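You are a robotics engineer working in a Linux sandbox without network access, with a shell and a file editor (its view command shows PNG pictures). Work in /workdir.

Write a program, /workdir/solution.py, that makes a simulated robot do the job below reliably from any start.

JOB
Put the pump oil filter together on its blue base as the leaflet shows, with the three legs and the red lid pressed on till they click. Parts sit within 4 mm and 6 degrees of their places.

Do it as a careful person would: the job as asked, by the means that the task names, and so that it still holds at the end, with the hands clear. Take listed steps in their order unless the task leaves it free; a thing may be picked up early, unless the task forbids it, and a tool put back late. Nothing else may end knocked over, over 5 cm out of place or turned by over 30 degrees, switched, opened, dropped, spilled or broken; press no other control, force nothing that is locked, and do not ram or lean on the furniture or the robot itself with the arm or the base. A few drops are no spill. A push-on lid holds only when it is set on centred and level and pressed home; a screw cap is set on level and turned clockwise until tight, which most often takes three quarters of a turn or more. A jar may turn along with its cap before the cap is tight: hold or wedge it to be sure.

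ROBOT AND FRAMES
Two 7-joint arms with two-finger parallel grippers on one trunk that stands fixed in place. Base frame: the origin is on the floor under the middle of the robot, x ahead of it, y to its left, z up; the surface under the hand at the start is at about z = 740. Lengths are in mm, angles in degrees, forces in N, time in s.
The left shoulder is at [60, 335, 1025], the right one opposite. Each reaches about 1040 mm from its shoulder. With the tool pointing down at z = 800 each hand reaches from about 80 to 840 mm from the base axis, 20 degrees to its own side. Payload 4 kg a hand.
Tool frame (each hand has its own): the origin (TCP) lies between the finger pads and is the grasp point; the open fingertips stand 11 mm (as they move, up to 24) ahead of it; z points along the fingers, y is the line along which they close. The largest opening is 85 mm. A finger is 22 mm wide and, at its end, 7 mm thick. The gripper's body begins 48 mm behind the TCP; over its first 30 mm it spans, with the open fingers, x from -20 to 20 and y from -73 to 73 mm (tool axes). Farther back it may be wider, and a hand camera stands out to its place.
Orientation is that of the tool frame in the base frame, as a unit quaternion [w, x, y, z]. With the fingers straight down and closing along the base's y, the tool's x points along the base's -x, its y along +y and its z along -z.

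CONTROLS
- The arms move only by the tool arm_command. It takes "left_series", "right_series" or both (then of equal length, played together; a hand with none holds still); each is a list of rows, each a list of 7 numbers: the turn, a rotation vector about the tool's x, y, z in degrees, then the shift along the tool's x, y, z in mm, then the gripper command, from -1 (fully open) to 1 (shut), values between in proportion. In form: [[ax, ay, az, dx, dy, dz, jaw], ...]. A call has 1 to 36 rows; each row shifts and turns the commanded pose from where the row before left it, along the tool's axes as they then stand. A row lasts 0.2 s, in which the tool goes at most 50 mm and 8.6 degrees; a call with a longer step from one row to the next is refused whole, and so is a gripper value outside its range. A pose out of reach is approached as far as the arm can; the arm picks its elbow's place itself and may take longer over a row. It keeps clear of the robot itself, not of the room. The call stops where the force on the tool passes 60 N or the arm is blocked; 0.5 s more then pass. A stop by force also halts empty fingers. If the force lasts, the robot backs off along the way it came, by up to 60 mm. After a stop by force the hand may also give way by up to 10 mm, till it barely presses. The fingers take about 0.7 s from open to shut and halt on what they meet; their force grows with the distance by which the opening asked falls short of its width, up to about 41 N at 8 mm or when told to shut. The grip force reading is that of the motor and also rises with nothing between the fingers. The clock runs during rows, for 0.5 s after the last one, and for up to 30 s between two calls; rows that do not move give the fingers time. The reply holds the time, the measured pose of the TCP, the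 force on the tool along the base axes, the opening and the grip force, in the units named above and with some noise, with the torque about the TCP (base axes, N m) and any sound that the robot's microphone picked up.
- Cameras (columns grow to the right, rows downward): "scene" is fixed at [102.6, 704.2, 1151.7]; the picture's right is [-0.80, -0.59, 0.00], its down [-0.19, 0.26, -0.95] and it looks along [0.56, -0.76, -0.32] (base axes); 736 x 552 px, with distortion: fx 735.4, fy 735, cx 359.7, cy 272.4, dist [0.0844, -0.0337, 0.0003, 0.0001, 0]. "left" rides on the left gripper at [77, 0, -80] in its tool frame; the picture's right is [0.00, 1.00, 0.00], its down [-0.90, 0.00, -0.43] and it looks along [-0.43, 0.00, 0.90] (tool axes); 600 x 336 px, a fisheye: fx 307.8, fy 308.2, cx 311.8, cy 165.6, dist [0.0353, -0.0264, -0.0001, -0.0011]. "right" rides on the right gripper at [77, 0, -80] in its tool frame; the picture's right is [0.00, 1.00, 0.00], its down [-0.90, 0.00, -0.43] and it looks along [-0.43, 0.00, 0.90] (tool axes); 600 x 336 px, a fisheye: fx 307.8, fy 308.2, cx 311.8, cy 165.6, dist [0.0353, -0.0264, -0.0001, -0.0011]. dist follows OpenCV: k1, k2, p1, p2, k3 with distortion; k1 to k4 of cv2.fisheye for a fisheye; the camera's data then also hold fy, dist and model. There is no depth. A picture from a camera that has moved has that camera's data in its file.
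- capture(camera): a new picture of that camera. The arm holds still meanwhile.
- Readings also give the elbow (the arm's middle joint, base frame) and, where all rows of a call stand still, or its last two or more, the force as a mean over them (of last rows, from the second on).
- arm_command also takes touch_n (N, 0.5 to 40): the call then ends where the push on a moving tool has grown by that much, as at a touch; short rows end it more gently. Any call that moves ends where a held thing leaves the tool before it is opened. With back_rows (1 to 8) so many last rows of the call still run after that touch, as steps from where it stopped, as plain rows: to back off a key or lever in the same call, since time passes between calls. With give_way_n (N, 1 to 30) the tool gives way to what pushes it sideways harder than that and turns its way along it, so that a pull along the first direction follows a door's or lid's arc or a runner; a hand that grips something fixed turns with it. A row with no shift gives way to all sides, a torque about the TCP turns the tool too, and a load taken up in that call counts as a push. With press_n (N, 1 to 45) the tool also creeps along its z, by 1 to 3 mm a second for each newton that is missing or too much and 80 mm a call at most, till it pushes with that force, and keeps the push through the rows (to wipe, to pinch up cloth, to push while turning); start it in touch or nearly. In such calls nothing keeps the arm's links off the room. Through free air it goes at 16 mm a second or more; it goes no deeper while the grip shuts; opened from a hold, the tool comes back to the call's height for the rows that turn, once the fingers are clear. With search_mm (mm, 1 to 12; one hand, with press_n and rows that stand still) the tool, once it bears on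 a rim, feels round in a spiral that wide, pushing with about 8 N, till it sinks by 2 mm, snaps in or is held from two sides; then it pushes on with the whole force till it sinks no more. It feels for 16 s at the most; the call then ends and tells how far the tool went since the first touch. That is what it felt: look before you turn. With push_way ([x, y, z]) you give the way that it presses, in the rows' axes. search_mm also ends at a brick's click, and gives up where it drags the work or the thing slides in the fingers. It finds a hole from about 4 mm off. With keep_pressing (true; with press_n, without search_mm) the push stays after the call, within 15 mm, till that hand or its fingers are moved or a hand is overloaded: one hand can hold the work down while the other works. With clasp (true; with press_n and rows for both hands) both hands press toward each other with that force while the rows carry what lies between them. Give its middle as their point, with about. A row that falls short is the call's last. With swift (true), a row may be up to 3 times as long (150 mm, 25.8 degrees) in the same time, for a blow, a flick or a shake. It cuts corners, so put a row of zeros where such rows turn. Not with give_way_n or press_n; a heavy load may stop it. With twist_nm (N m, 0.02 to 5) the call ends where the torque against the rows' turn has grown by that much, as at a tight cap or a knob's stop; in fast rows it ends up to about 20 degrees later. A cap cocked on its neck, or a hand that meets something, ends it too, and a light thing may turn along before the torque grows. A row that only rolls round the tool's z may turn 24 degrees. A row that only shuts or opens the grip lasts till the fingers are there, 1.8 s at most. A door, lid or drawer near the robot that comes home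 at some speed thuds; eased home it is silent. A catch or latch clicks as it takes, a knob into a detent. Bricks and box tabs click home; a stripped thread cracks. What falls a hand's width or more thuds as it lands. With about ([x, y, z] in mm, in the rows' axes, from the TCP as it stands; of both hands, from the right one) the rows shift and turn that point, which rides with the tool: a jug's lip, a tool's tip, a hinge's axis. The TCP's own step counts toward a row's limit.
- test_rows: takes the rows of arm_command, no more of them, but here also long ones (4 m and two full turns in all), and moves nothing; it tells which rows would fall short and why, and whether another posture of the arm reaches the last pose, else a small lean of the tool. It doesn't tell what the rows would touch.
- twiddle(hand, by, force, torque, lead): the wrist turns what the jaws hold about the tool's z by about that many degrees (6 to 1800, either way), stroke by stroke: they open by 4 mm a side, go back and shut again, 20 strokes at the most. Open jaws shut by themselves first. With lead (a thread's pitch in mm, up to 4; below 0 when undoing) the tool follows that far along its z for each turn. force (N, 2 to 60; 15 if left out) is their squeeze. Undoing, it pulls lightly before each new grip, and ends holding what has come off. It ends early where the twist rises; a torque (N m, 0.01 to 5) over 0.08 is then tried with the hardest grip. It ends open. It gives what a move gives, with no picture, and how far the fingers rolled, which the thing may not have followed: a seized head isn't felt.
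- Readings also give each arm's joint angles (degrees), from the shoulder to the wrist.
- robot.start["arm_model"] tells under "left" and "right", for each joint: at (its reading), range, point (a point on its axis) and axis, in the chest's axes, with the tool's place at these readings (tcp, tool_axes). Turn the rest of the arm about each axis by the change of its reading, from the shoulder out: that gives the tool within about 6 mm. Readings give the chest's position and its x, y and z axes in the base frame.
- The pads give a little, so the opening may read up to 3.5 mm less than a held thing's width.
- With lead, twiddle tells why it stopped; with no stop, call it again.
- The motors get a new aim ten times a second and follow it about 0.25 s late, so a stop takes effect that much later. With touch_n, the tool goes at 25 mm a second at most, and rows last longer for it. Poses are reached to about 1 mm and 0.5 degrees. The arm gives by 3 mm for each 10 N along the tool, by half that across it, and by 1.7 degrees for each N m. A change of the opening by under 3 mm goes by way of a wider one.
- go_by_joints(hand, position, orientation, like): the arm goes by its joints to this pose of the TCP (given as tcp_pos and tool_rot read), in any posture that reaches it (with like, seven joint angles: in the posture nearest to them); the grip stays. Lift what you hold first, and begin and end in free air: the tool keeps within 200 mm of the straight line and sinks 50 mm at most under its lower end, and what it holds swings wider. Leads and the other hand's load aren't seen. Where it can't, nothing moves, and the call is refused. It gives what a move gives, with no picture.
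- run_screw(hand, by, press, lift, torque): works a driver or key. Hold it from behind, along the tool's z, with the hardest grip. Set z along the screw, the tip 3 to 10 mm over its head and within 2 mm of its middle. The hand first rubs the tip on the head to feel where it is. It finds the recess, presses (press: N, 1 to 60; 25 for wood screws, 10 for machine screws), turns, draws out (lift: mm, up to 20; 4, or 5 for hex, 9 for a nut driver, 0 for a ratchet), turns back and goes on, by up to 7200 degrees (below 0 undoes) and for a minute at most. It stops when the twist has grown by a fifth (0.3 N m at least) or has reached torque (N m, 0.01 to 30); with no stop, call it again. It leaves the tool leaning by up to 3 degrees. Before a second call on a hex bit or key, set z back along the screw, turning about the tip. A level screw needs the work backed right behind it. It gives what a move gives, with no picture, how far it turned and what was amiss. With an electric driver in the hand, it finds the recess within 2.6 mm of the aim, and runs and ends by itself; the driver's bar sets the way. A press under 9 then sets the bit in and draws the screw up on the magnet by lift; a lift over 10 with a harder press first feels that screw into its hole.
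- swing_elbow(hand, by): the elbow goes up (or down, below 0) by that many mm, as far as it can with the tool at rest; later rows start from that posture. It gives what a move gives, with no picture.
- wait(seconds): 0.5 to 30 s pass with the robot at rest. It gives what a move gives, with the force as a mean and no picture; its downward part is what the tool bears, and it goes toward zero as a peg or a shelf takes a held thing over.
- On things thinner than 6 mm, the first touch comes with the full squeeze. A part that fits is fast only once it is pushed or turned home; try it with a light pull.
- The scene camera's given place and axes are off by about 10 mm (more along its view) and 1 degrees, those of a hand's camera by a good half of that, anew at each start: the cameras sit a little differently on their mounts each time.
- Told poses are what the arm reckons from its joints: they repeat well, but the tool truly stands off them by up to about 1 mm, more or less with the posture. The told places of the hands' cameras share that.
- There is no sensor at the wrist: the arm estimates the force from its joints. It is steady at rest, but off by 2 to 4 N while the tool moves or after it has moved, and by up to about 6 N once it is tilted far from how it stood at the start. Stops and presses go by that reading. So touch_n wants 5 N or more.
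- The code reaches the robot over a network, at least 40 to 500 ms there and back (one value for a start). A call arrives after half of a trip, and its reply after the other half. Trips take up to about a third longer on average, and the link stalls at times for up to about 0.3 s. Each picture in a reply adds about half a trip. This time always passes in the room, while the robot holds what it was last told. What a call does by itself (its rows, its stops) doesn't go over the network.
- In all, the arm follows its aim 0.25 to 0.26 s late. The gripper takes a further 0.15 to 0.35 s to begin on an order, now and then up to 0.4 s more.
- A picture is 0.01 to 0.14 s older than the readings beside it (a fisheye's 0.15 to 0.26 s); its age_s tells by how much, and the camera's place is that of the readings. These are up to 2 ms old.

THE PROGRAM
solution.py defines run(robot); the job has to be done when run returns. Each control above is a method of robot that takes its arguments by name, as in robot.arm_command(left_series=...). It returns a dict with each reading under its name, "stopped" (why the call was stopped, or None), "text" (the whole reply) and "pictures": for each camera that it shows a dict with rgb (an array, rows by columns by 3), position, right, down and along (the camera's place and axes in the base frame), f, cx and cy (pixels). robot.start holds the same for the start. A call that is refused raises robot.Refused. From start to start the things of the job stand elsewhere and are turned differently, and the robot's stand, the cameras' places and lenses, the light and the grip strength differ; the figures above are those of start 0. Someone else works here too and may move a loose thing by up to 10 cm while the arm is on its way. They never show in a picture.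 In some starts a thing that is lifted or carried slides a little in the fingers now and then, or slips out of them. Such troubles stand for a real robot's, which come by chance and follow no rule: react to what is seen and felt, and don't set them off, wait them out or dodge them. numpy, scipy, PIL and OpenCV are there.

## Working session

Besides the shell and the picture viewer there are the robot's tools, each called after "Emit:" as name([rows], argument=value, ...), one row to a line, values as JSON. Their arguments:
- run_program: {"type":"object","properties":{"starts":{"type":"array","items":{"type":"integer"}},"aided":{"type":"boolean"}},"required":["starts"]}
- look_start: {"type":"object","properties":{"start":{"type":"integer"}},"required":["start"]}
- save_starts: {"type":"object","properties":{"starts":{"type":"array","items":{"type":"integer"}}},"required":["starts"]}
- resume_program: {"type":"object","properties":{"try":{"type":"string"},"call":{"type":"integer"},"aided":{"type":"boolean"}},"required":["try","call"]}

Start 0 reads:
clock: 0.0
left_tcp_pos: [440.2, 133.0, 1070.2]
left_tool_rot: [0.0, -0.001, 1.0, 0.0]
left_ft_force: [0.0, 0.0, 0.0]
left_ft_torque: [0.0, 0.0, 0.0]
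left_finger_gap: 85.3
left_gripper_force: 0.2
left_joint angles: [-2.0, 21.4, -43.0, 81.7, 14.5, 82.6, 139.1]
left_elbow: [208.9, 342.1, 1417.9]
right_tcp_pos: [409.0, -208.4, 1084.6]
right_tool_rot: [0.0, -0.001, 1.0, 0.001]
right_ft_force: [0.0, 0.0, 0.0]
right_ft_torque: [0.0, 0.0, 0.0]
right_finger_gap: 85.3
right_gripper_force: 0.0
right_joint angles: [-33.3, 20.9, -73.0, 89.1, 19.9, 84.8, 139.5]
right_elbow: [175.0, -417.0, 1420.0]
chest position: [0.1, -0.1, 1025.0]
chest axes: [[1.0, 0.0004, 0.0], [-0.0004, 1.0, 0.0], [0.0, 0.0, 1.0]]
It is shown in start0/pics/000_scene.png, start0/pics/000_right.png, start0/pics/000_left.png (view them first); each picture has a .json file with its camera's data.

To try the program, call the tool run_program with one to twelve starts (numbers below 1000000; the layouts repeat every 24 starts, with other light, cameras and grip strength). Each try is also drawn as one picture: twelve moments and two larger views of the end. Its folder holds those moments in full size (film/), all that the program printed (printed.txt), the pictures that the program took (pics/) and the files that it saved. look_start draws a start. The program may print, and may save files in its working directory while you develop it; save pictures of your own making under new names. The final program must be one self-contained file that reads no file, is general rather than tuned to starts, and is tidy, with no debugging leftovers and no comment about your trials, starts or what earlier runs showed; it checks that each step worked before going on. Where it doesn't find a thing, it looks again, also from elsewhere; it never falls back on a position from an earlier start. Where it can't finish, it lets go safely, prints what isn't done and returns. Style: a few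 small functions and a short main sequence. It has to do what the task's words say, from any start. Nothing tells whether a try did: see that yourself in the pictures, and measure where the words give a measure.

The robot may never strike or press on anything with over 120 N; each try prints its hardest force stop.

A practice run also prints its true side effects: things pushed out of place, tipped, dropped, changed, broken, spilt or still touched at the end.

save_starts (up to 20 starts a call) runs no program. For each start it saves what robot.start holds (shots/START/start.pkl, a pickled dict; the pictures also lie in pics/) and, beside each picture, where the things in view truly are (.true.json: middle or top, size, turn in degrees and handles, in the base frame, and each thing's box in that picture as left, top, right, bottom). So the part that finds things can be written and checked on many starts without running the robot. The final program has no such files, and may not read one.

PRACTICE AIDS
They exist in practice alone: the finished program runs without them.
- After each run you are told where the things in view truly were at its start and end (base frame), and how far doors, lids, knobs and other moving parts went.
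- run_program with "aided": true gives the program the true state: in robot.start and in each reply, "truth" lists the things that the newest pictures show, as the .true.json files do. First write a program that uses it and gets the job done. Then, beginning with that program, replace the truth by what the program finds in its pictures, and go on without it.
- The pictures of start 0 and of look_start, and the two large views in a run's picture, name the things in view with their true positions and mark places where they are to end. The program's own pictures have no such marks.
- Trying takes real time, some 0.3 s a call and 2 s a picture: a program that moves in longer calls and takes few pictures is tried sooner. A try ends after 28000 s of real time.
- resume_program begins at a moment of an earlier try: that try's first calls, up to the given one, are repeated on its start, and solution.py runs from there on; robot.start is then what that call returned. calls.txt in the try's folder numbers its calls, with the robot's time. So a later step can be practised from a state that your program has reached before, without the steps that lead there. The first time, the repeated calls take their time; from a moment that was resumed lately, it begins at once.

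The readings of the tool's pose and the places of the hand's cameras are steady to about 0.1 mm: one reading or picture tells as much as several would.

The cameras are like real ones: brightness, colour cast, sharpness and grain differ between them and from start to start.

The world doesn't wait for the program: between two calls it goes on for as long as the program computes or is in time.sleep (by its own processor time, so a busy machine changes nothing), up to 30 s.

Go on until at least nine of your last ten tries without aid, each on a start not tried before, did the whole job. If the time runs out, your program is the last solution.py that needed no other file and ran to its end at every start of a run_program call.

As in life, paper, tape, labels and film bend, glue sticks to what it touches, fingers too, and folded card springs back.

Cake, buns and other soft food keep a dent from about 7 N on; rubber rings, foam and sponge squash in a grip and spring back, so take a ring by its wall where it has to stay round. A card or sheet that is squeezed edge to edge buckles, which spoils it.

```bash
cd /workdir; ls -laR . | head -50; cat start0/pics/*.json
```

```text
.:
total 16
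drwxr-xr-x  4 agent agent 4096 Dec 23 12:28 .
drwxr-xr-x 22 root  root  4096 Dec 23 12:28 ..
drwxr-xr-x  2 agent agent 4096 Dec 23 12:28 pics
drwxr-xr-x  3 agent agent 4096 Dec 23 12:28 start0

./pics:
total 8
drwxr-xr-x 2 agent agent 4096 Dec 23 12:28 .
drwxr-xr-x 4 agent agent 4096 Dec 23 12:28 ..

./start0:
total 12
drwxr-xr-x 3 agent agent 4096 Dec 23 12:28 .
drwxr-xr-x 4 agent agent 4096 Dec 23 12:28 ..
drwxr-xr-x 2 agent agent 4096 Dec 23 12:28 pics

./start0/pics:
total 1112
drwxr-xr-x 2 agent agent   4096 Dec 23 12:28 .
drwxr-xr-x 3 agent agent   4096 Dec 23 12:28 ..
-rw-r--r-- 1 agent agent    271 Jan  1  1970 000_left.json
-rw-r--r-- 1 agent agent 326295 Jan  1  1970 000_left.png
-rw-r--r-- 1 agent agent    273 Jan  1  1970 000_right.json
-rw-r--r-- 1 agent agent 267122 Jan  1  1970 000_right.png
-rw-r--r-- 1 agent agent    274 Jan  1  1970 000_scene.json
-rw-r--r-- 1 agent agent 517434 Jan  1  1970 000_scene.png
{"position": [363.5, 132.9, 1149.6], "right": [0.0009, 1.0, -0.0015], "down": [0.903, -0.0002, 0.4298], "along": [0.4298, -0.0018, -0.903], "f": 307.8, "cx": 311.8, "cy": 165.6, "fy": 308.2, "dist": [0.0353, -0.0264, -0.0001, -0.0011], "model": "fisheye", "age_s": 0.188}{"position": [331.3, -208.3, 1164.8], "right": [0.0008, 1.0, 0.0003], "down": [0.9031, -0.0009, 0.4294], "along": [0.4293, -0.0001, -0.9031], "f": 307.8, "cx": 311.8, "cy": 165.6, "fy": 308.2, "dist": [0.0353, -0.0264, -0.0001, -0.0011], "model": "fisheye", "age_s": 0.217}{"position": [102.6, 704.2, 1151.7], "right": [-0.804, -0.5947, 0.0], "down": [-0.1907, 0.2579, -0.9472], "along": [0.5632, -0.7615, -0.3207], "f": 735.4, "cx": 359.7, "cy": 272.4, "fy": 735.0, "dist": [0.0844, -0.0337, 0.0003, 0.0001, 0], "model": "radial", "age_s": 0.038}
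```

View /workdir/start0/pics/000_scene.png

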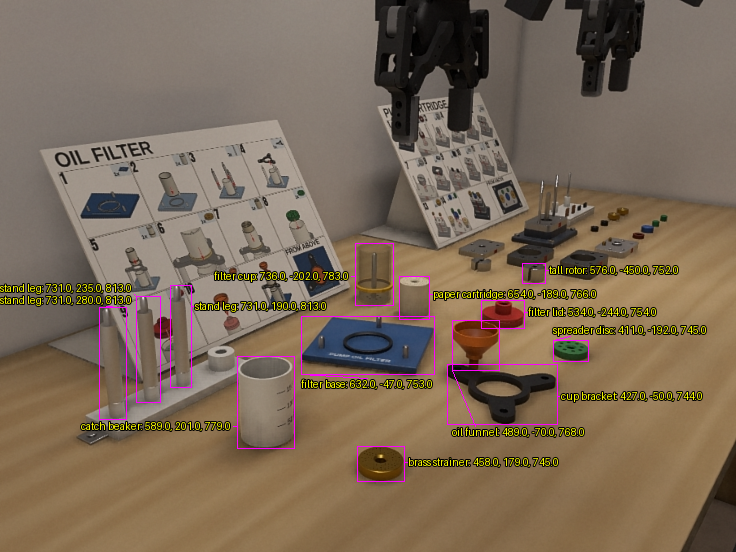

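View /workdir/start0/pics/000_left.png

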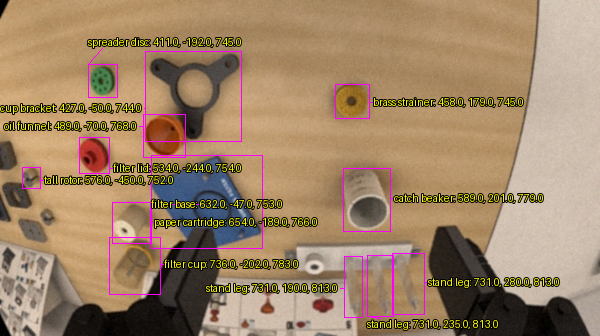

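View /workdir/start0/pics/000_right.png

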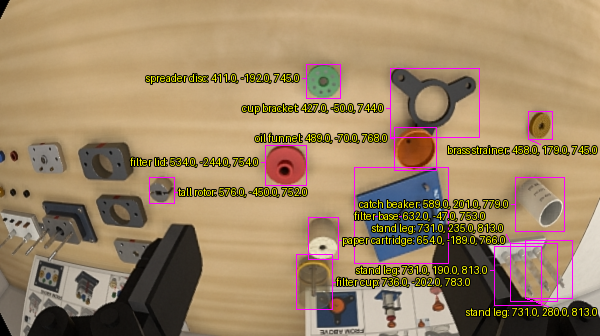

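Emit:
save_starts(starts=[0,1,2,3,4,5,6,7,8,9,10,11,12,13,14,15,16,17,18,19])

```text
shots/0: start.pkl, pics/000_scene.true.json, pics/000_right.true.json, pics/000_left.true.json
shots/1: start.pkl, pics/000_scene.true.json, pics/000_right.true.json, pics/000_left.true.json
shots/2: start.pkl, pics/000_scene.true.json, pics/000_right.true.json, pics/000_left.true.json
shots/3: start.pkl, pics/000_scene.true.json, pics/000_right.true.json, pics/000_left.true.json
shots/4: start.pkl, pics/000_scene.true.json, pics/000_right.true.json, pics/000_left.true.json
shots/5: start.pkl, pics/000_scene.true.json, pics/000_right.true.json, pics/000_left.true.json
shots/6: start.pkl, pics/000_scene.true.json, pics/000_right.true.json, pics/000_left.true.json
shots/7: start.pkl, pics/000_scene.true.json, pics/000_right.true.json, pics/000_left.true.json
shots/8: start.pkl, pics/000_scene.true.json, pics/000_right.true.json, pics/000_left.true.json
shots/9: start.pkl, pics/000_scene.true.json, pics/000_right.true.json, pics/000_left.true.json
shots/10: start.pkl, pics/000_scene.true.json, pics/000_right.true.json, pics/000_left.true.json
shots/11: start.pkl, pics/000_scene.true.json, pics/000_right.true.json, pics/000_left.true.json
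shots/12: start.pkl, pics/000_scene.true.json, pics/000_right.true.json, pics/000_left.true.json
shots/13: start.pkl, pics/000_scene.true.json, pics/000_right.true.json, pics/000_left.true.json
shots/14: start.pkl, pics/000_scene.true.json, pics/000_right.true.json, pics/000_left.true.json
shots/15: start.pkl, pics/000_scene.true.json, pics/000_right.true.json, pics/000_left.true.json
shots/16: start.pkl, pics/000_scene.true.json, pics/000_right.true.json, pics/000_left.true.json
shots/17: start.pkl, pics/000_scene.true.json, pics/000_right.true.json, pics/000_left.true.json
shots/18: start.pkl, pics/000_scene.true.json, pics/000_right.true.json, pics/000_left.true.json
shots/19: start.pkl, pics/000_scene.true.json, pics/000_right.true.json, pics/000_left.true.json
```

Emit:
save_starts(starts=[20,21,22,23])

```text
shots/20: start.pkl, pics/000_scene.true.json, pics/000_right.true.json, pics/000_left.true.json
shots/21: start.pkl, pics/000_scene.true.json, pics/000_right.true.json, pics/000_left.true.json
shots/22: start.pkl, pics/000_scene.true.json, pics/000_right.true.json, pics/000_left.true.json
shots/23: start.pkl, pics/000_scene.true.json, pics/000_right.true.json, pics/000_left.true.json
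```

```bash
cd /workdir; ls shots/0 shots/0/pics; cat shots/0/pics/000_scene.true.json; echo; python3 -c "
import pickle
s=pickle.load(open('shots/0/start.pkl','rb'))
for k,v in s.items():
    if k=='pictures':
        for c,p in v.items(): print(c,{a:(b if a!='rgb' else b.shape) for a,b in p.items()})
    else: print(k,repr(v))
"; nproc; free -g; python3 -V; pip list 2>/dev/null
```

```text
shots/0:
pics
start.pkl

shots/0/pics:
000_left.json
000_left.png
000_left.true.json
000_right.json
000_right.png
000_right.true.json
000_scene.json
000_scene.png
000_scene.true.json
{"time_s": 0.0, "things": [{"name": "filter base", "centre": [632.0, -47.0, 753.0], "size": [150.0, 135.0, 27.0], "yaw": -158.0, "tilt": 0, "foot_top_z": [740.0, 767.0], "box": [301, 316, 434, 374]}, {"name": "catch beaker", "centre": [589.0, 201.0, 779.0], "size": [55.0, 55.0, 78.0], "yaw": -76.0, "tilt": 0, "foot_top_z": [740.0, 818.0], "box": [237, 356, 294, 448]}, {"name": "cup bracket", "centre": [427.0, -50.0, 744.0], "size": [136.0, 112.0, 9.0], "yaw": 146.0, "tilt": 0, "foot_top_z": [740.0, 749.0], "box": [447, 364, 557, 424]}, {"name": "filter cup", "centre": [736.0, -202.0, 783.0], "size": [60.0, 60.0, 86.0], "yaw": 88.0, "tilt": 0, "foot_top_z": [740.0, 826.0], "box": [355, 243, 393, 305]}, {"name": "brass strainer", "centre": [458.0, 179.0, 745.0], "size": [44.0, 44.0, 10.0], "yaw": -114.0, "tilt": 0, "foot_top_z": [740.0, 750.0], "box": [357, 446, 404, 481]}, {"name": "paper cartridge", "centre": [654.0, -189.0, 766.0], "size": [44.0, 44.0, 52.0], "yaw": 92.0, "tilt": 0, "foot_top_z": [740.0, 792.0], "box": [399, 276, 429, 319]}, {"name": "spreader disc", "centre": [411.0, -192.0, 745.0], "size": [44.0, 44.0, 10.0], "yaw": -12.0, "tilt": 0, "foot_top_z": [740.0, 750.0], "box": [553, 340, 588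, 361]}, {"name": "oil funnel", "centre": [489.0, -70.0, 768.0], "size": [56.0, 56.0, 56.0], "yaw": -11.0, "tilt": 0, "foot_top_z": [740.0, 796.0], "box": [452, 320, 499, 370]}, {"name": "stand leg", "centre": [731.0, 280.0, 813.0], "size": [16.0, 16.0, 122.0], "yaw": 90.0, "tilt": 0, "foot_top_z": [752.0, 874.0], "box": [99, 307, 126, 419]}, {"name": "stand leg", "centre": [731.0, 235.0, 813.0], "size": [16.0, 16.0, 122.0], "yaw": 90.0, "tilt": 0, "foot_top_z": [752.0, 874.0], "box": [136, 296, 160, 402]}, {"name": "stand leg", "centre": [731.0, 190.0, 813.0], "size": [16.0, 16.0, 122.0], "yaw": 90.0, "tilt": 0, "foot_top_z": [752.0, 874.0], "box": [170, 285, 191, 387]}, {"name": "filter lid", "centre": [534.0, -244.0, 754.0], "size": [60.0, 60.0, 28.0], "yaw": -176.0, "tilt": 0, "foot_top_z": [740.0, 768.0], "box": [481, 300, 524, 328]}, {"name": "tall rotor", "centre": [576.0, -450.0, 752.0], "size": [35.0, 35.0, 24.0], "yaw": -90.0, "tilt": 0, "foot_top_z": [740.0, 764.0], "box": [522, 263, 545, 283]}]}
stopped None
text 'clock: 0.0\nleft_tcp_pos: [440.2, 133.0, 1070.2]\nleft_tool_rot: [0.0, -0.001, 1.0, 0.0]\nleft_ft_force: [0.0, 0.0, 0.0]\nleft_ft_torque: [0.0, 0.0, 0.0]\nleft_finger_gap: 85.3\nleft_gripper_force: 0.2\nleft_joint angles: [-2.0, 21.4, -43.0, 81.7, 14.5, 82.6, 139.1]\nleft_elbow: [208.9, 342.1, 1417.9]\nright_tcp_pos: [409.0, -208.4, 1084.6]\nright_tool_rot: [0.0, -0.001, 1.0, 0.001]\nright_ft_force: [0.0, 0.0, 0.0]\nright_ft_torque: [0.0, 0.0, 0.0]\nright_finger_gap: 85.3\nright_gripper_force: 0.0\nright_joint angles: [-33.3, 20.9, -73.0, 89.1, 19.9, 84.8, 139.5]\nright_elbow: [175.0, -417.0, 1420.0]\nchest position: [0.1, -0.1, 1025.0]\nchest axes: [[1.0, 0.0004, 0.0], [-0.0004, 1.0, 0.0], [0.0, 0.0, 1.0]]'
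clock 0.0
left_tcp_pos [440.2, 133.0, 1070.2]
left_tool_rot [0.0, -0.001, 1.0, 0.0]
left_ft_force [0.0, 0.0, 0.0]
left_ft_torque [0.0, 0.0, 0.0]
left_finger_gap 85.3
left_gripper_force 0.2
left_joint angles [-2.0, 21.4, -43.0, 81.7, 14.5, 82.6, 139.1]
left_elbow [208.9, 342.1, 1417.9]
right_tcp_pos [409.0, -208.4, 1084.6]
right_tool_rot [0.0, -0.001, 1.0, 0.001]
right_ft_force [0.0, 0.0, 0.0]
right_ft_torque [0.0, 0.0, 0.0]
right_finger_gap 85.3
right_gripper_force 0.0
right_joint angles [-33.3, 20.9, -73.0, 89.1, 19.9, 84.8, 139.5]
right_elbow [175.0, -417.0, 1420.0]
chest position [0.1, -0.1, 1025.0]
chest axes [[1.0, 0.0004, 0.0], [-0.0004, 1.0, 0.0], [0.0, 0.0, 1.0]]
scene {'position': array([ 102.6,  704.2, 1151.7]), 'right': array([-0.804 , -0.5947,  0.    ]), 'down': array([-0.1907,  0.2579, -0.9472]), 'along': array([ 0.5632, -0.7615, -0.3207]), 'f': 735.4, 'cx': 359.7, 'cy': 272.4, 'fy': 735.0, 'dist': array([ 0.0844, -0.0337,  0.0003,  0.0001,  0.    ]), 'model': 'radial', 'age_s': 0.038, 'rgb': (552, 736, 3)}
right {'position': array([ 331.3, -208.3, 1164.8]), 'right': array([8.e-04, 1.e+00, 3.e-04]), 'down': array([ 9.031e-01, -9.000e-04,  4.294e-01]), 'along': array([ 4.293e-01, -1.000e-04, -9.031e-01]), 'f': 307.8, 'cx': 311.8, 'cy': 165.6, 'fy': 308.2, 'dist': array([ 0.0353, -0.0264, -0.0001, -0.0011]), 'model': 'fisheye', 'age_s': 0.217, 'rgb': (336, 600, 3)}
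left {'position': array([ 363.5,  132.9, 1149.6]), 'right': array([ 9.0e-04,  1.0e+00, -1.5e-03]), 'down': array([ 9.030e-01, -2.000e-04,  4.298e-01]), 'along': array([ 0.4298, -0.0018, -0.903 ]), 'f': 307.8, 'cx': 311.8, 'cy': 165.6, 'fy': 308.2, 'dist': array([ 0.0353, -0.0264, -0.0001, -0.0011]), 'model': 'fisheye', 'age_s': 0.188, 'rgb': (336, 600, 3)}
arm_model {'left': {'at': [-1.96, 21.36, -42.99, 81.65, 14.49, 82.61, 139.06], 'range': [[-175.0, 175.0], [-126.0, 126.0], [-175.0, 175.0], [2.0, 145.0], [-175.0, 175.0], [-117.0, 117.0], [-175.0, 175.0]], 'point': [[60.0, 330.0, -128.4], [59.8, 335.4, 0.0], [136.2, 344.4, 195.9], [208.9, 342.2, 393.4], [361.2, 202.0, 368.3], [440.5, 133.1, 354.7], [440.4, 132.9, 187.2]], 'axis': [[0.0, 0.0, -1.0], [-0.0341, 0.9994, 0.0], [0.364, 0.0124, 0.9313], [0.6098, 0.7527, -0.2484], [0.7495, -0.6495, -0.1283], [0.6549, 0.7557, -0.0003], [0.0001, -0.0004, -1.0]], 'slides': [False, False, False, False, False, False, False], 'tcp': [440.4, 132.8, 45.2], 'tool_axes': [[-1.0, -0.0006, -0.0001], [-0.0006, 1.0, -0.0004], [0.0001, -0.0004, -1.0]]}, 'right': {'at': [-33.26, 20.87, -73.05, 89.11, 19.95, 84.84, 139.49], 'range': [[-175.0, 175.0], [-126.0, 126.0], [-175.0, 175.0], [2.0, 145.0], [-175.0, 175.0], [-117.0, 117.0], [-175.0, 175.0]], 'point': [[60.0, -330.0, -128.4], [57.1, -334.5, 0.0], [116.2, -380.9, 196.6], [175.2, -417.3, 395.3], [329.2, -277.7, 378.9], [409.2, -209.0, 369.4], [409.1, -208.7, 202.0]], 'axis': [[0.0, 0.0, 1.0], [0.5484, 0.8362, 0.0], [-0.2979, 0.1953, -0.9344], [-0.5875, 0.734, 0.3408], [-0.7569, -0.6474, 0.0894], [-0.6499, 0.76, 0.001], [0.0003, -0.0011, 1.0]], 'slides': [False, False, False, False, False, False, False], 'tcp': [409.0, -208.5, 59.9], 'tool_axes': [[-1.0, -0.0005, 0.0003], [-0.0005, 1.0, 0.0011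], [-0.0003, 0.0011, -1.0]]}}
2
               total        used        free      shared  buff/cache   available
Mem:               3           0           3           0           0           3
Swap:              0           0           0
Python 3.13.15
```

```bash
cd /workdir; python3 -c "
import json,glob
for s in range(24):
    d={}
    for c in ['scene','left','right']:
        for t in json.load(open(f'shots/{s}/pics/000_{c}.true.json'))['things']:
            d[(t['name'],tuple(t['centre']))]=t
    print('---',s)
    print('; '.join(f\"{t['name']} {int(t['centre'][0])},{int(t['centre'][1])},{int(t['centre'][2])} y{int(t['yaw'])} {'x'.join(str(int(v)) for v in t['size'])}\" for k,t in sorted(d.items())))
"; python3 -c "
import numpy, scipy, cv2, PIL; print(numpy.__version__, scipy.__version__, cv2.__version__, PIL.__version__)"; python3 -c "import matplotlib; print(matplotlib.__version__)"; python3 -c "import sklearn"; python3 -c "import torch"; which gcc g++ cc
```

```text
--- 0
brass strainer 458,179,745 y-114 44x44x10; catch beaker 589,201,779 y-76 55x55x78; cup bracket 427,-50,744 y146 136x112x9; filter base 632,-47,753 y-158 150x135x27; filter cup 736,-202,783 y88 60x60x86; filter lid 534,-244,754 y-176 60x60x28; oil funnel 489,-70,768 y-11 56x56x56; paper cartridge 654,-189,766 y92 44x44x52; spreader disc 411,-192,745 y-12 44x44x10; stand leg 731,190,813 y90 16x16x122; stand leg 731,235,813 y90 16x16x122; stand leg 731,280,813 y90 16x16x122; tall rotor 576,-450,752 y-90 35x35x24
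--- 1
brass strainer 733,-348,745 y-47 44x44x10; catch beaker 415,213,779 y2 55x55x78; cup bracket 559,163,744 y8 136x112x9; filter base 629,-27,753 y-68 150x135x27; filter cup 661,-250,783 y178 60x60x86; filter lid 463,-73,754 y95 60x60x28; oil funnel 625,349,768 y-149 56x56x56; paper cartridge 587,-162,766 y3 44x44x52; spreader disc 487,-201,745 y-75 44x44x10; stand leg 731,190,813 y90 16x16x122; stand leg 731,235,813 y90 16x16x122; stand leg 731,280,813 y90 16x16x122
--- 2
brass strainer 714,-127,745 y-167 44x44x10; catch beaker 583,364,779 y-68 55x55x78; cup bracket 541,211,744 y167 136x112x9; filter base 660,28,753 y-99 150x135x27; filter cup 432,-257,783 y-41 60x60x86; filter leaflet 880,128,873 y-95 420x193x265; filter lid 791,-213,754 y35 60x60x28; oil funnel 507,157,768 y153 56x56x56; paper cartridge 501,-131,766 y143 44x44x52; short rotor 676,-400,748 y-90 35x35x16; spreader disc 384,75,745 y1 44x44x10; stand leg 731,240,813 y90 16x16x122; stand leg 731,285,813 y90 16x16x122; stand leg 731,330,813 y90 16x16x122; tall rotor 576,-400,752 y-90 35x35x24; tall stator 526,-500,752 y-90 96x58x24
--- 3
brass strainer 435,-334,745 y59 44x44x10; catch beaker 852,266,779 y-125 55x55x78; cup bracket 624,-43,744 y88 136x112x9; filter base 446,-23,753 y-164 150x135x27; filter cup 667,-260,783 y61 60x60x86; filter lid 734,-71,754 y-79 60x60x28; oil funnel 584,-170,768 y-2 56x56x56; paper cartridge 436,-253,766 y9 44x44x52; spreader disc 627,-354,745 y112 44x44x10; stand leg 731,140,813 y90 16x16x122; stand leg 731,185,813 y90 16x16x122; stand leg 731,230,813 y90 16x16x122; tall rotor 576,-500,752 y-90 35x35x24
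--- 4
brass strainer 510,-422,745 y116 44x44x10; catch beaker 453,272,779 y-97 55x55x78; cup bracket 591,65,744 y-68 136x112x9; filter base 630,-134,753 y23 150x135x27; filter cup 428,-42,783 y-179 60x60x86; filter lid 450,108,754 y45 60x60x28; oil funnel 716,326,768 y-75 56x56x56; paper cartridge 479,-141,766 y-126 44x44x52; short rotor 676,-500,748 y-90 35x35x16; short stator 626,-600,748 y-90 96x58x16; spreader disc 491,-251,745 y98 44x44x10; stand leg 731,140,813 y90 16x16x122; stand leg 731,185,813 y90 16x16x122; stand leg 731,230,813 y90 16x16x122; tall rotor 576,-500,752 y-90 35x35x24; tall stator 526,-600,752 y-90 96x58x24
--- 5
brass strainer 690,218,745 y74 44x44x10; catch beaker 719,310,779 y107 55x55x78; cup bracket 445,60,744 y-41 136x112x9; filter base 705,33,753 y-14 150x135x27; filter cup 685,-150,783 y-127 60x60x86; filter lid 587,-241,754 y-156 60x60x28; oil funnel 571,347,768 y52 56x56x56; paper cartridge 579,-124,766 y-119 44x44x52; short rotor 726,-400,748 y-90 35x35x16; short stator 676,-500,748 y-90 96x58x16; spreader disc 705,-285,745 y-172 44x44x10; stand leg 781,240,813 y90 16x16x122; stand leg 781,285,813 y90 16x16x122; stand leg 781,330,813 y90 16x16x122; tall rotor 626,-400,752 y-90 35x35x24; tall stator 576,-500,752 y-90 96x58x24
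--- 6
brass strainer 515,-77,745 y-21 44x44x10; catch beaker 666,396,779 y-151 55x55x78; cup bracket 522,139,744 y80 136x112x9; filter base 669,-43,753 y-20 150x135x27; filter cup 651,-205,783 y57 60x60x86; filter lid 418,-59,754 y92 60x60x28; oil funnel 475,120,768 y-23 56x56x56; paper cartridge 502,13,766 y-169 44x44x52; short rotor 676,-450,748 y-90 35x35x16; short stator 626,-550,748 y-90 96x58x16; spreader disc 501,-157,745 y-157 44x44x10; stand leg 731,190,813 y90 16x16x122; stand leg 731,235,813 y90 16x16x122; stand leg 731,280,813 y90 16x16x122; tall rotor 576,-450,752 y-90 35x35x24; tall stator 526,-550,752 y-90 96x58x24
--- 7
brass strainer 635,-189,745 y-38 44x44x10; catch beaker 674,282,779 y-12 55x55x78; cup bracket 440,206,744 y83 136x112x9; filter base 437,-11,753 y89 150x135x27; filter cup 664,-290,783 y180 60x60x86; filter lid 580,-66,754 y137 60x60x28; oil funnel 577,286,768 y102 56x56x56; paper cartridge 665,29,766 y169 44x44x52; short rotor 676,-400,748 y-90 35x35x16; short stator 626,-500,748 y-90 96x58x16; spreader disc 652,161,745 y-49 44x44x10; stand leg 731,240,813 y90 16x16x122; stand leg 731,285,813 y90 16x16x122; stand leg 731,330,813 y90 16x16x122; tall rotor 576,-400,752 y-90 35x35x24; tall stator 526,-500,752 y-90 96x58x24
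--- 8
brass strainer 514,-74,745 y1 44x44x10; catch beaker 579,298,779 y127 55x55x78; cup bracket 401,122,744 y41 136x112x9; filter base 652,-1,753 y105 150x135x27; filter cup 367,-52,783 y48 60x60x86; filter lid 642,-267,754 y175 60x60x28; oil funnel 451,53,768 y69 56x56x56; paper cartridge 578,147,766 y-7 44x44x52; short rotor 676,-350,748 y-90 35x35x16; short stator 626,-450,748 y-90 96x58x16; spreader disc 495,-189,745 y19 44x44x10; stand leg 731,290,813 y90 16x16x122; stand leg 731,335,813 y90 16x16x122; stand leg 731,380,813 y90 16x16x122; tall rotor 576,-350,752 y-90 35x35x24; tall stator 526,-450,752 y-90 96x58x24
--- 9
brass strainer 429,30,745 y-91 44x44x10; catch beaker 631,284,779 y-17 55x55x78; cup bracket 594,60,744 y-99 136x112x9; filter base 665,-118,753 y9 150x135x27; filter cup 440,-263,783 y147 60x60x86; filter lid 615,-336,754 y-169 60x60x28; oil funnel 660,66,768 y-161 56x56x56; paper cartridge 765,-288,766 y-39 44x44x52; short rotor 676,-450,748 y-90 35x35x16; short stator 626,-550,748 y-90 96x58x16; spreader disc 510,-132,745 y0 44x44x10; stand leg 731,190,813 y90 16x16x122; stand leg 731,235,813 y90 16x16x122; stand leg 731,280,813 y90 16x16x122; tall rotor 576,-450,752 y-90 35x35x24; tall stator 526,-550,752 y-90 96x58x24
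--- 10
brass strainer 531,-324,745 y102 44x44x10; catch beaker 545,427,779 y-180 55x55x78; cup bracket 593,217,744 y151 136x112x9; filter base 647,21,753 y-91 150x135x27; filter cup 714,-130,783 y-44 60x60x86; filter lid 524,89,754 y89 60x60x28; oil funnel 598,233,761 y139 56x56x56; paper cartridge 550,-103,766 y169 44x44x52; short rotor 676,-400,748 y-90 35x35x16; short stator 626,-500,748 y-90 96x58x16; spreader disc 440,-8,745 y28 44x44x10; stand leg 731,240,813 y90 16x16x122; stand leg 731,285,813 y90 16x16x122; stand leg 731,330,813 y90 16x16x122; tall rotor 576,-400,752 y-90 35x35x24; tall stator 526,-500,752 y-90 96x58x24
--- 11
brass strainer 589,-147,745 y-110 44x44x10; catch beaker 497,-33,779 y127 55x55x78; cup bracket 613,213,744 y-75 136x112x9; filter base 675,36,753 y-91 150x135x27; filter cup 695,-109,783 y-110 60x60x86; filter leaflet 871,98,873 y-90 420x193x265; filter lid 485,-136,754 y113 60x60x28; oil funnel 725,424,768 y-7 56x56x56; paper cartridge 808,-186,766 y53 44x44x52; short rotor 676,-400,748 y-90 35x35x16; spreader disc 360,-210,745 y149 44x44x10; stand leg 731,240,813 y90 16x16x122; stand leg 731,285,813 y90 16x16x122; stand leg 731,330,813 y90 16x16x122; tall rotor 576,-400,752 y-90 35x35x24; tall stator 526,-500,752 y-90 96x58x24
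--- 12
brass strainer 491,-75,745 y-59 44x44x10; catch beaker 803,385,779 y21 55x55x78; cup bracket 417,38,744 y-173 136x112x9; filter base 654,66,753 y-15 150x135x27; filter cup 675,-160,783 y8 60x60x86; filter lid 661,-267,754 y5 60x60x28; oil funnel 477,177,768 y173 56x56x56; paper cartridge 585,-90,766 y-18 44x44x52; short rotor 676,-400,748 y-90 35x35x16; short stator 626,-500,748 y-90 96x58x16; spreader disc 392,-200,745 y62 44x44x10; stand leg 731,240,813 y90 16x16x122; stand leg 731,285,813 y90 16x16x122; stand leg 731,330,813 y90 16x16x122; tall rotor 576,-400,752 y-90 35x35x24; tall stator 526,-500,752 y-90 96x58x24
--- 13
brass strainer 701,133,745 y-1 44x44x10; catch beaker 648,353,779 y28 55x55x78; cup bracket 491,348,744 y-35 136x112x9; filter base 496,129,753 y166 150x135x27; filter cup 679,-107,783 y-4 60x60x86; filter lid 564,-145,754 y3 60x60x28; oil funnel 634,10,768 y77 56x56x56; paper cartridge 500,-29,766 y-14 44x44x52; short rotor 676,-350,748 y-90 35x35x16; short stator 626,-450,748 y-90 96x58x16; spreader disc 572,-231,745 y-138 44x44x10; stand leg 731,290,813 y90 16x16x122; stand leg 731,335,813 y90 16x16x122; stand leg 731,380,813 y90 16x16x122; tall rotor 576,-350,752 y-90 35x35x24; tall stator 526,-450,752 y-90 96x58x24
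--- 14
brass strainer 557,-316,745 y-131 44x44x10; catch beaker 739,446,779 y94 55x55x78; cup bracket 550,274,744 y176 136x112x9; filter base 665,52,753 y64 150x135x27; filter cup 517,86,783 y104 60x60x86; filter lid 502,-66,754 y-107 60x60x28; oil funnel 480,305,757 y45 56x56x56; paper cartridge 402,-135,766 y-167 44x44x52; short rotor 676,-400,748 y-90 35x35x16; short stator 626,-500,748 y-90 96x58x16; spreader disc 695,-210,745 y-138 44x44x10; stand leg 731,240,813 y90 16x16x122; stand leg 731,285,813 y90 16x16x122; stand leg 731,330,813 y90 16x16x122; tall rotor 576,-400,752 y-90 35x35x24; tall stator 526,-500,752 y-90 96x58x24
--- 15
brass strainer 511,-141,745 y-5 44x44x10; catch beaker 633,261,779 y-169 55x55x78; cup bracket 475,98,744 y179 136x112x9; filter base 690,-47,753 y0 150x135x27; filter cup 686,-278,783 y85 60x60x86; filter leaflet 878,-6,873 y-90 420x193x265; filter lid 549,-276,754 y64 60x60x28; oil funnel 474,77,777 y142 56x56x56; paper cartridge 645,-178,766 y124 44x44x52; short rotor 676,-450,748 y-90 35x35x16; spreader disc 411,-58,745 y-144 44x44x10; stand leg 731,190,813 y90 16x16x122; stand leg 731,235,813 y90 16x16x122; stand leg 731,280,813 y90 16x16x122; tall rotor 576,-450,752 y-90 35x35x24; tall stator 526,-550,752 y-90 96x58x24
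--- 16
brass strainer 426,-128,745 y-59 44x44x10; catch beaker 593,271,779 y73 55x55x78; cup bracket 470,42,744 y89 136x112x9; filter base 649,-96,753 y5 150x135x27; filter cup 726,-335,783 y153 60x60x86; filter lid 526,-256,754 y-179 60x60x28; oil funnel 621,116,768 y136 56x56x56; paper cartridge 365,-255,766 y-126 44x44x52; short rotor 676,-500,748 y-90 35x35x16; short stator 626,-600,748 y-90 96x58x16; spreader disc 638,-257,745 y-27 44x44x10; stand leg 731,140,813 y90 16x16x122; stand leg 731,185,813 y90 16x16x122; stand leg 731,230,813 y90 16x16x122; tall rotor 576,-500,752 y-90 35x35x24; tall stator 526,-600,752 y-90 96x58x24
--- 17
brass strainer 616,-268,745 y133 44x44x10; catch beaker 724,390,779 y-128 55x55x78; cup bracket 577,191,744 y167 136x112x9; filter base 601,27,753 y180 150x135x27; filter cup 664,-118,783 y-84 60x60x86; filter lid 433,-77,754 y-151 60x60x28; oil funnel 440,143,768 y-122 56x56x56; paper cartridge 433,-272,766 y19 44x44x52; short rotor 676,-450,748 y-90 35x35x16; spreader disc 699,-247,745 y56 44x44x10; stand leg 731,190,813 y90 16x16x122; stand leg 731,235,813 y90 16x16x122; stand leg 731,280,813 y90 16x16x122; tall rotor 576,-450,752 y-90 35x35x24; tall stator 526,-550,752 y-90 96x58x24
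--- 18
brass strainer 600,-357,745 y124 44x44x10; catch beaker 468,274,779 y-55 55x55x78; cup bracket 403,117,744 y147 136x112x9; filter base 643,-12,753 y-109 150x135x27; filter cup 450,-39,783 y-95 60x60x86; filter lid 474,-222,754 y9 60x60x28; oil funnel 440,187,757 y148 56x56x56; paper cartridge 627,-237,766 y82 44x44x52; short rotor 676,-450,748 y-90 35x35x16; spreader disc 728,-225,745 y-143 44x44x10; stand leg 731,190,813 y90 16x16x122; stand leg 731,235,813 y90 16x16x122; stand leg 731,280,813 y90 16x16x122; tall rotor 576,-450,752 y-90 35x35x24; tall stator 526,-550,752 y-90 96x58x24
--- 19
brass strainer 798,-408,745 y-26 44x44x10; catch beaker 708,263,779 y7 55x55x78; cup bracket 483,65,744 y129 136x112x9; filter base 679,-111,753 y-4 150x135x27; filter cup 503,-407,783 y12 60x60x86; filter leaflet 892,-113,873 y-88 420x193x265; filter lid 517,-150,754 y50 60x60x28; oil funnel 671,170,768 y-115 56x56x56; paper cartridge 611,-249,766 y-100 44x44x52; spreader disc 450,-300,745 y33 44x44x10; stand leg 731,90,813 y90 16x16x122; stand leg 731,135,813 y90 16x16x122; stand leg 731,180,813 y90 16x16x122; tall rotor 576,-550,752 y-90 35x35x24
--- 20
brass strainer 512,-368,745 y72 44x44x10; catch beaker 866,184,779 y-101 55x55x78; cup bracket 446,1,744 y-171 136x112x9; filter base 626,9,753 y-93 150x135x27; filter cup 459,-154,783 y-155 60x60x86; filter lid 646,-227,754 y-84 60x60x28; oil funnel 502,135,768 y-11 56x56x56; paper cartridge 724,-211,766 y-98 44x44x52; short rotor 676,-550,748 y-90 35x35x16; short stator 626,-650,748 y-90 96x58x16; spreader disc 615,-345,745 y-18 44x44x10; stand leg 731,90,813 y90 16x16x122; stand leg 731,135,813 y90 16x16x122; stand leg 731,180,813 y90 16x16x122; tall rotor 576,-550,752 y-90 35x35x24; tall stator 526,-650,752 y-90 96x58x24
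--- 21
brass strainer 445,37,745 y165 44x44x10; catch beaker 735,393,779 y65 55x55x78; cup bracket 536,244,744 y-11 136x112x9; filter base 691,40,753 y-90 150x135x27; filter cup 675,-260,783 y102 60x60x86; filter lid 683,-121,754 y82 60x60x28; oil funnel 574,-7,768 y20 56x56x56; paper cartridge 502,-95,766 y-142 44x44x52; short rotor 726,-400,748 y-90 35x35x16; spreader disc 530,-270,745 y8 44x44x10; stand leg 781,240,813 y90 16x16x122; stand leg 781,285,813 y90 16x16x122; stand leg 781,330,813 y90 16x16x122; tall rotor 626,-400,752 y-90 35x35x24; tall stator 576,-500,752 y-90 96x58x24
--- 22
brass strainer 762,-348,745 y152 44x44x10; catch beaker 618,346,779 y147 55x55x78; cup bracket 638,163,744 y94 136x112x9; filter base 487,-174,753 y-159 150x135x27; filter cup 705,-203,783 y-114 60x60x86; filter leaflet 890,-10,873 y-90 420x193x265; filter lid 725,-99,754 y27 60x60x28; oil funnel 447,21,768 y-47 56x56x56; paper cartridge 697,11,766 y-74 44x44x52; short rotor 676,-450,748 y-90 35x35x16; spreader disc 604,12,745 y-104 44x44x10; stand leg 731,190,813 y90 16x16x122; stand leg 731,235,813 y90 16x16x122; stand leg 731,280,813 y90 16x16x122; tall rotor 576,-450,752 y-90 35x35x24; tall stator 526,-550,752 y-90 96x58x24
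--- 23
brass strainer 503,-265,745 y-167 44x44x10; catch beaker 632,137,779 y93 55x55x78; cup bracket 380,34,744 y14 136x112x9; filter base 673,-80,753 y-79 150x135x27; filter cup 518,-61,783 y-56 60x60x86; filter lid 486,-388,754 y-73 60x60x28; oil funnel 575,286,768 y-60 56x56x56; paper cartridge 699,-317,766 y-143 44x44x52; short rotor 676,-500,748 y-90 35x35x16; spreader disc 709,-228,745 y-6 44x44x10; stand leg 731,140,813 y90 16x16x122; stand leg 731,185,813 y90 16x16x122; stand leg 731,230,813 y90 16x16x122; tall rotor 576,-500,752 y-90 35x35x24; tall stator 526,-600,752 y-90 96x58x24
2.3.5 1.16.1 4.12.0 12.3.0Traceback (most recent call last):
  File "<string>", line 1, in <module>
    import matplotlib; print(matplotlib.__version__)
    ^^^^^^^^^^^^^^^^^
ModuleNotFoundError: No module named 'matplotlib'
Traceback (most recent call last):
  File "<string>", line 1, in <module>
    import sklearn
ModuleNotFoundError: No module named 'sklearn'
Traceback (most recent call last):
  File "<string>", line 1, in <module>
    import torch
ModuleNotFoundError: No module named 'torch'
which: no gcc in (/usr/local/sbin:/usr/local/bin:/usr/sbin:/usr/bin:/sbin:/bin)
which: no g++ in (/usr/local/sbin:/usr/local/bin:/usr/sbin:/usr/bin:/sbin:/bin)
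which: no cc in (/usr/local/sbin:/usr/local/bin:/usr/sbin:/usr/bin:/sbin:/bin)
```

```bash
cd /workdir; mkdir -p tmp; python3 -c "
from PIL import Image
for k in range(4):
    W=Image.new('RGB',(736*3,552*2))
    for i in range(6):
        W.paste(Image.open(f'shots/{k*6+i}/pics/000_scene.png'),((i%3)*736,(i//3)*552))
    W.save(f'tmp/scenes{k}.png')
"
```

```text
(no output)
```

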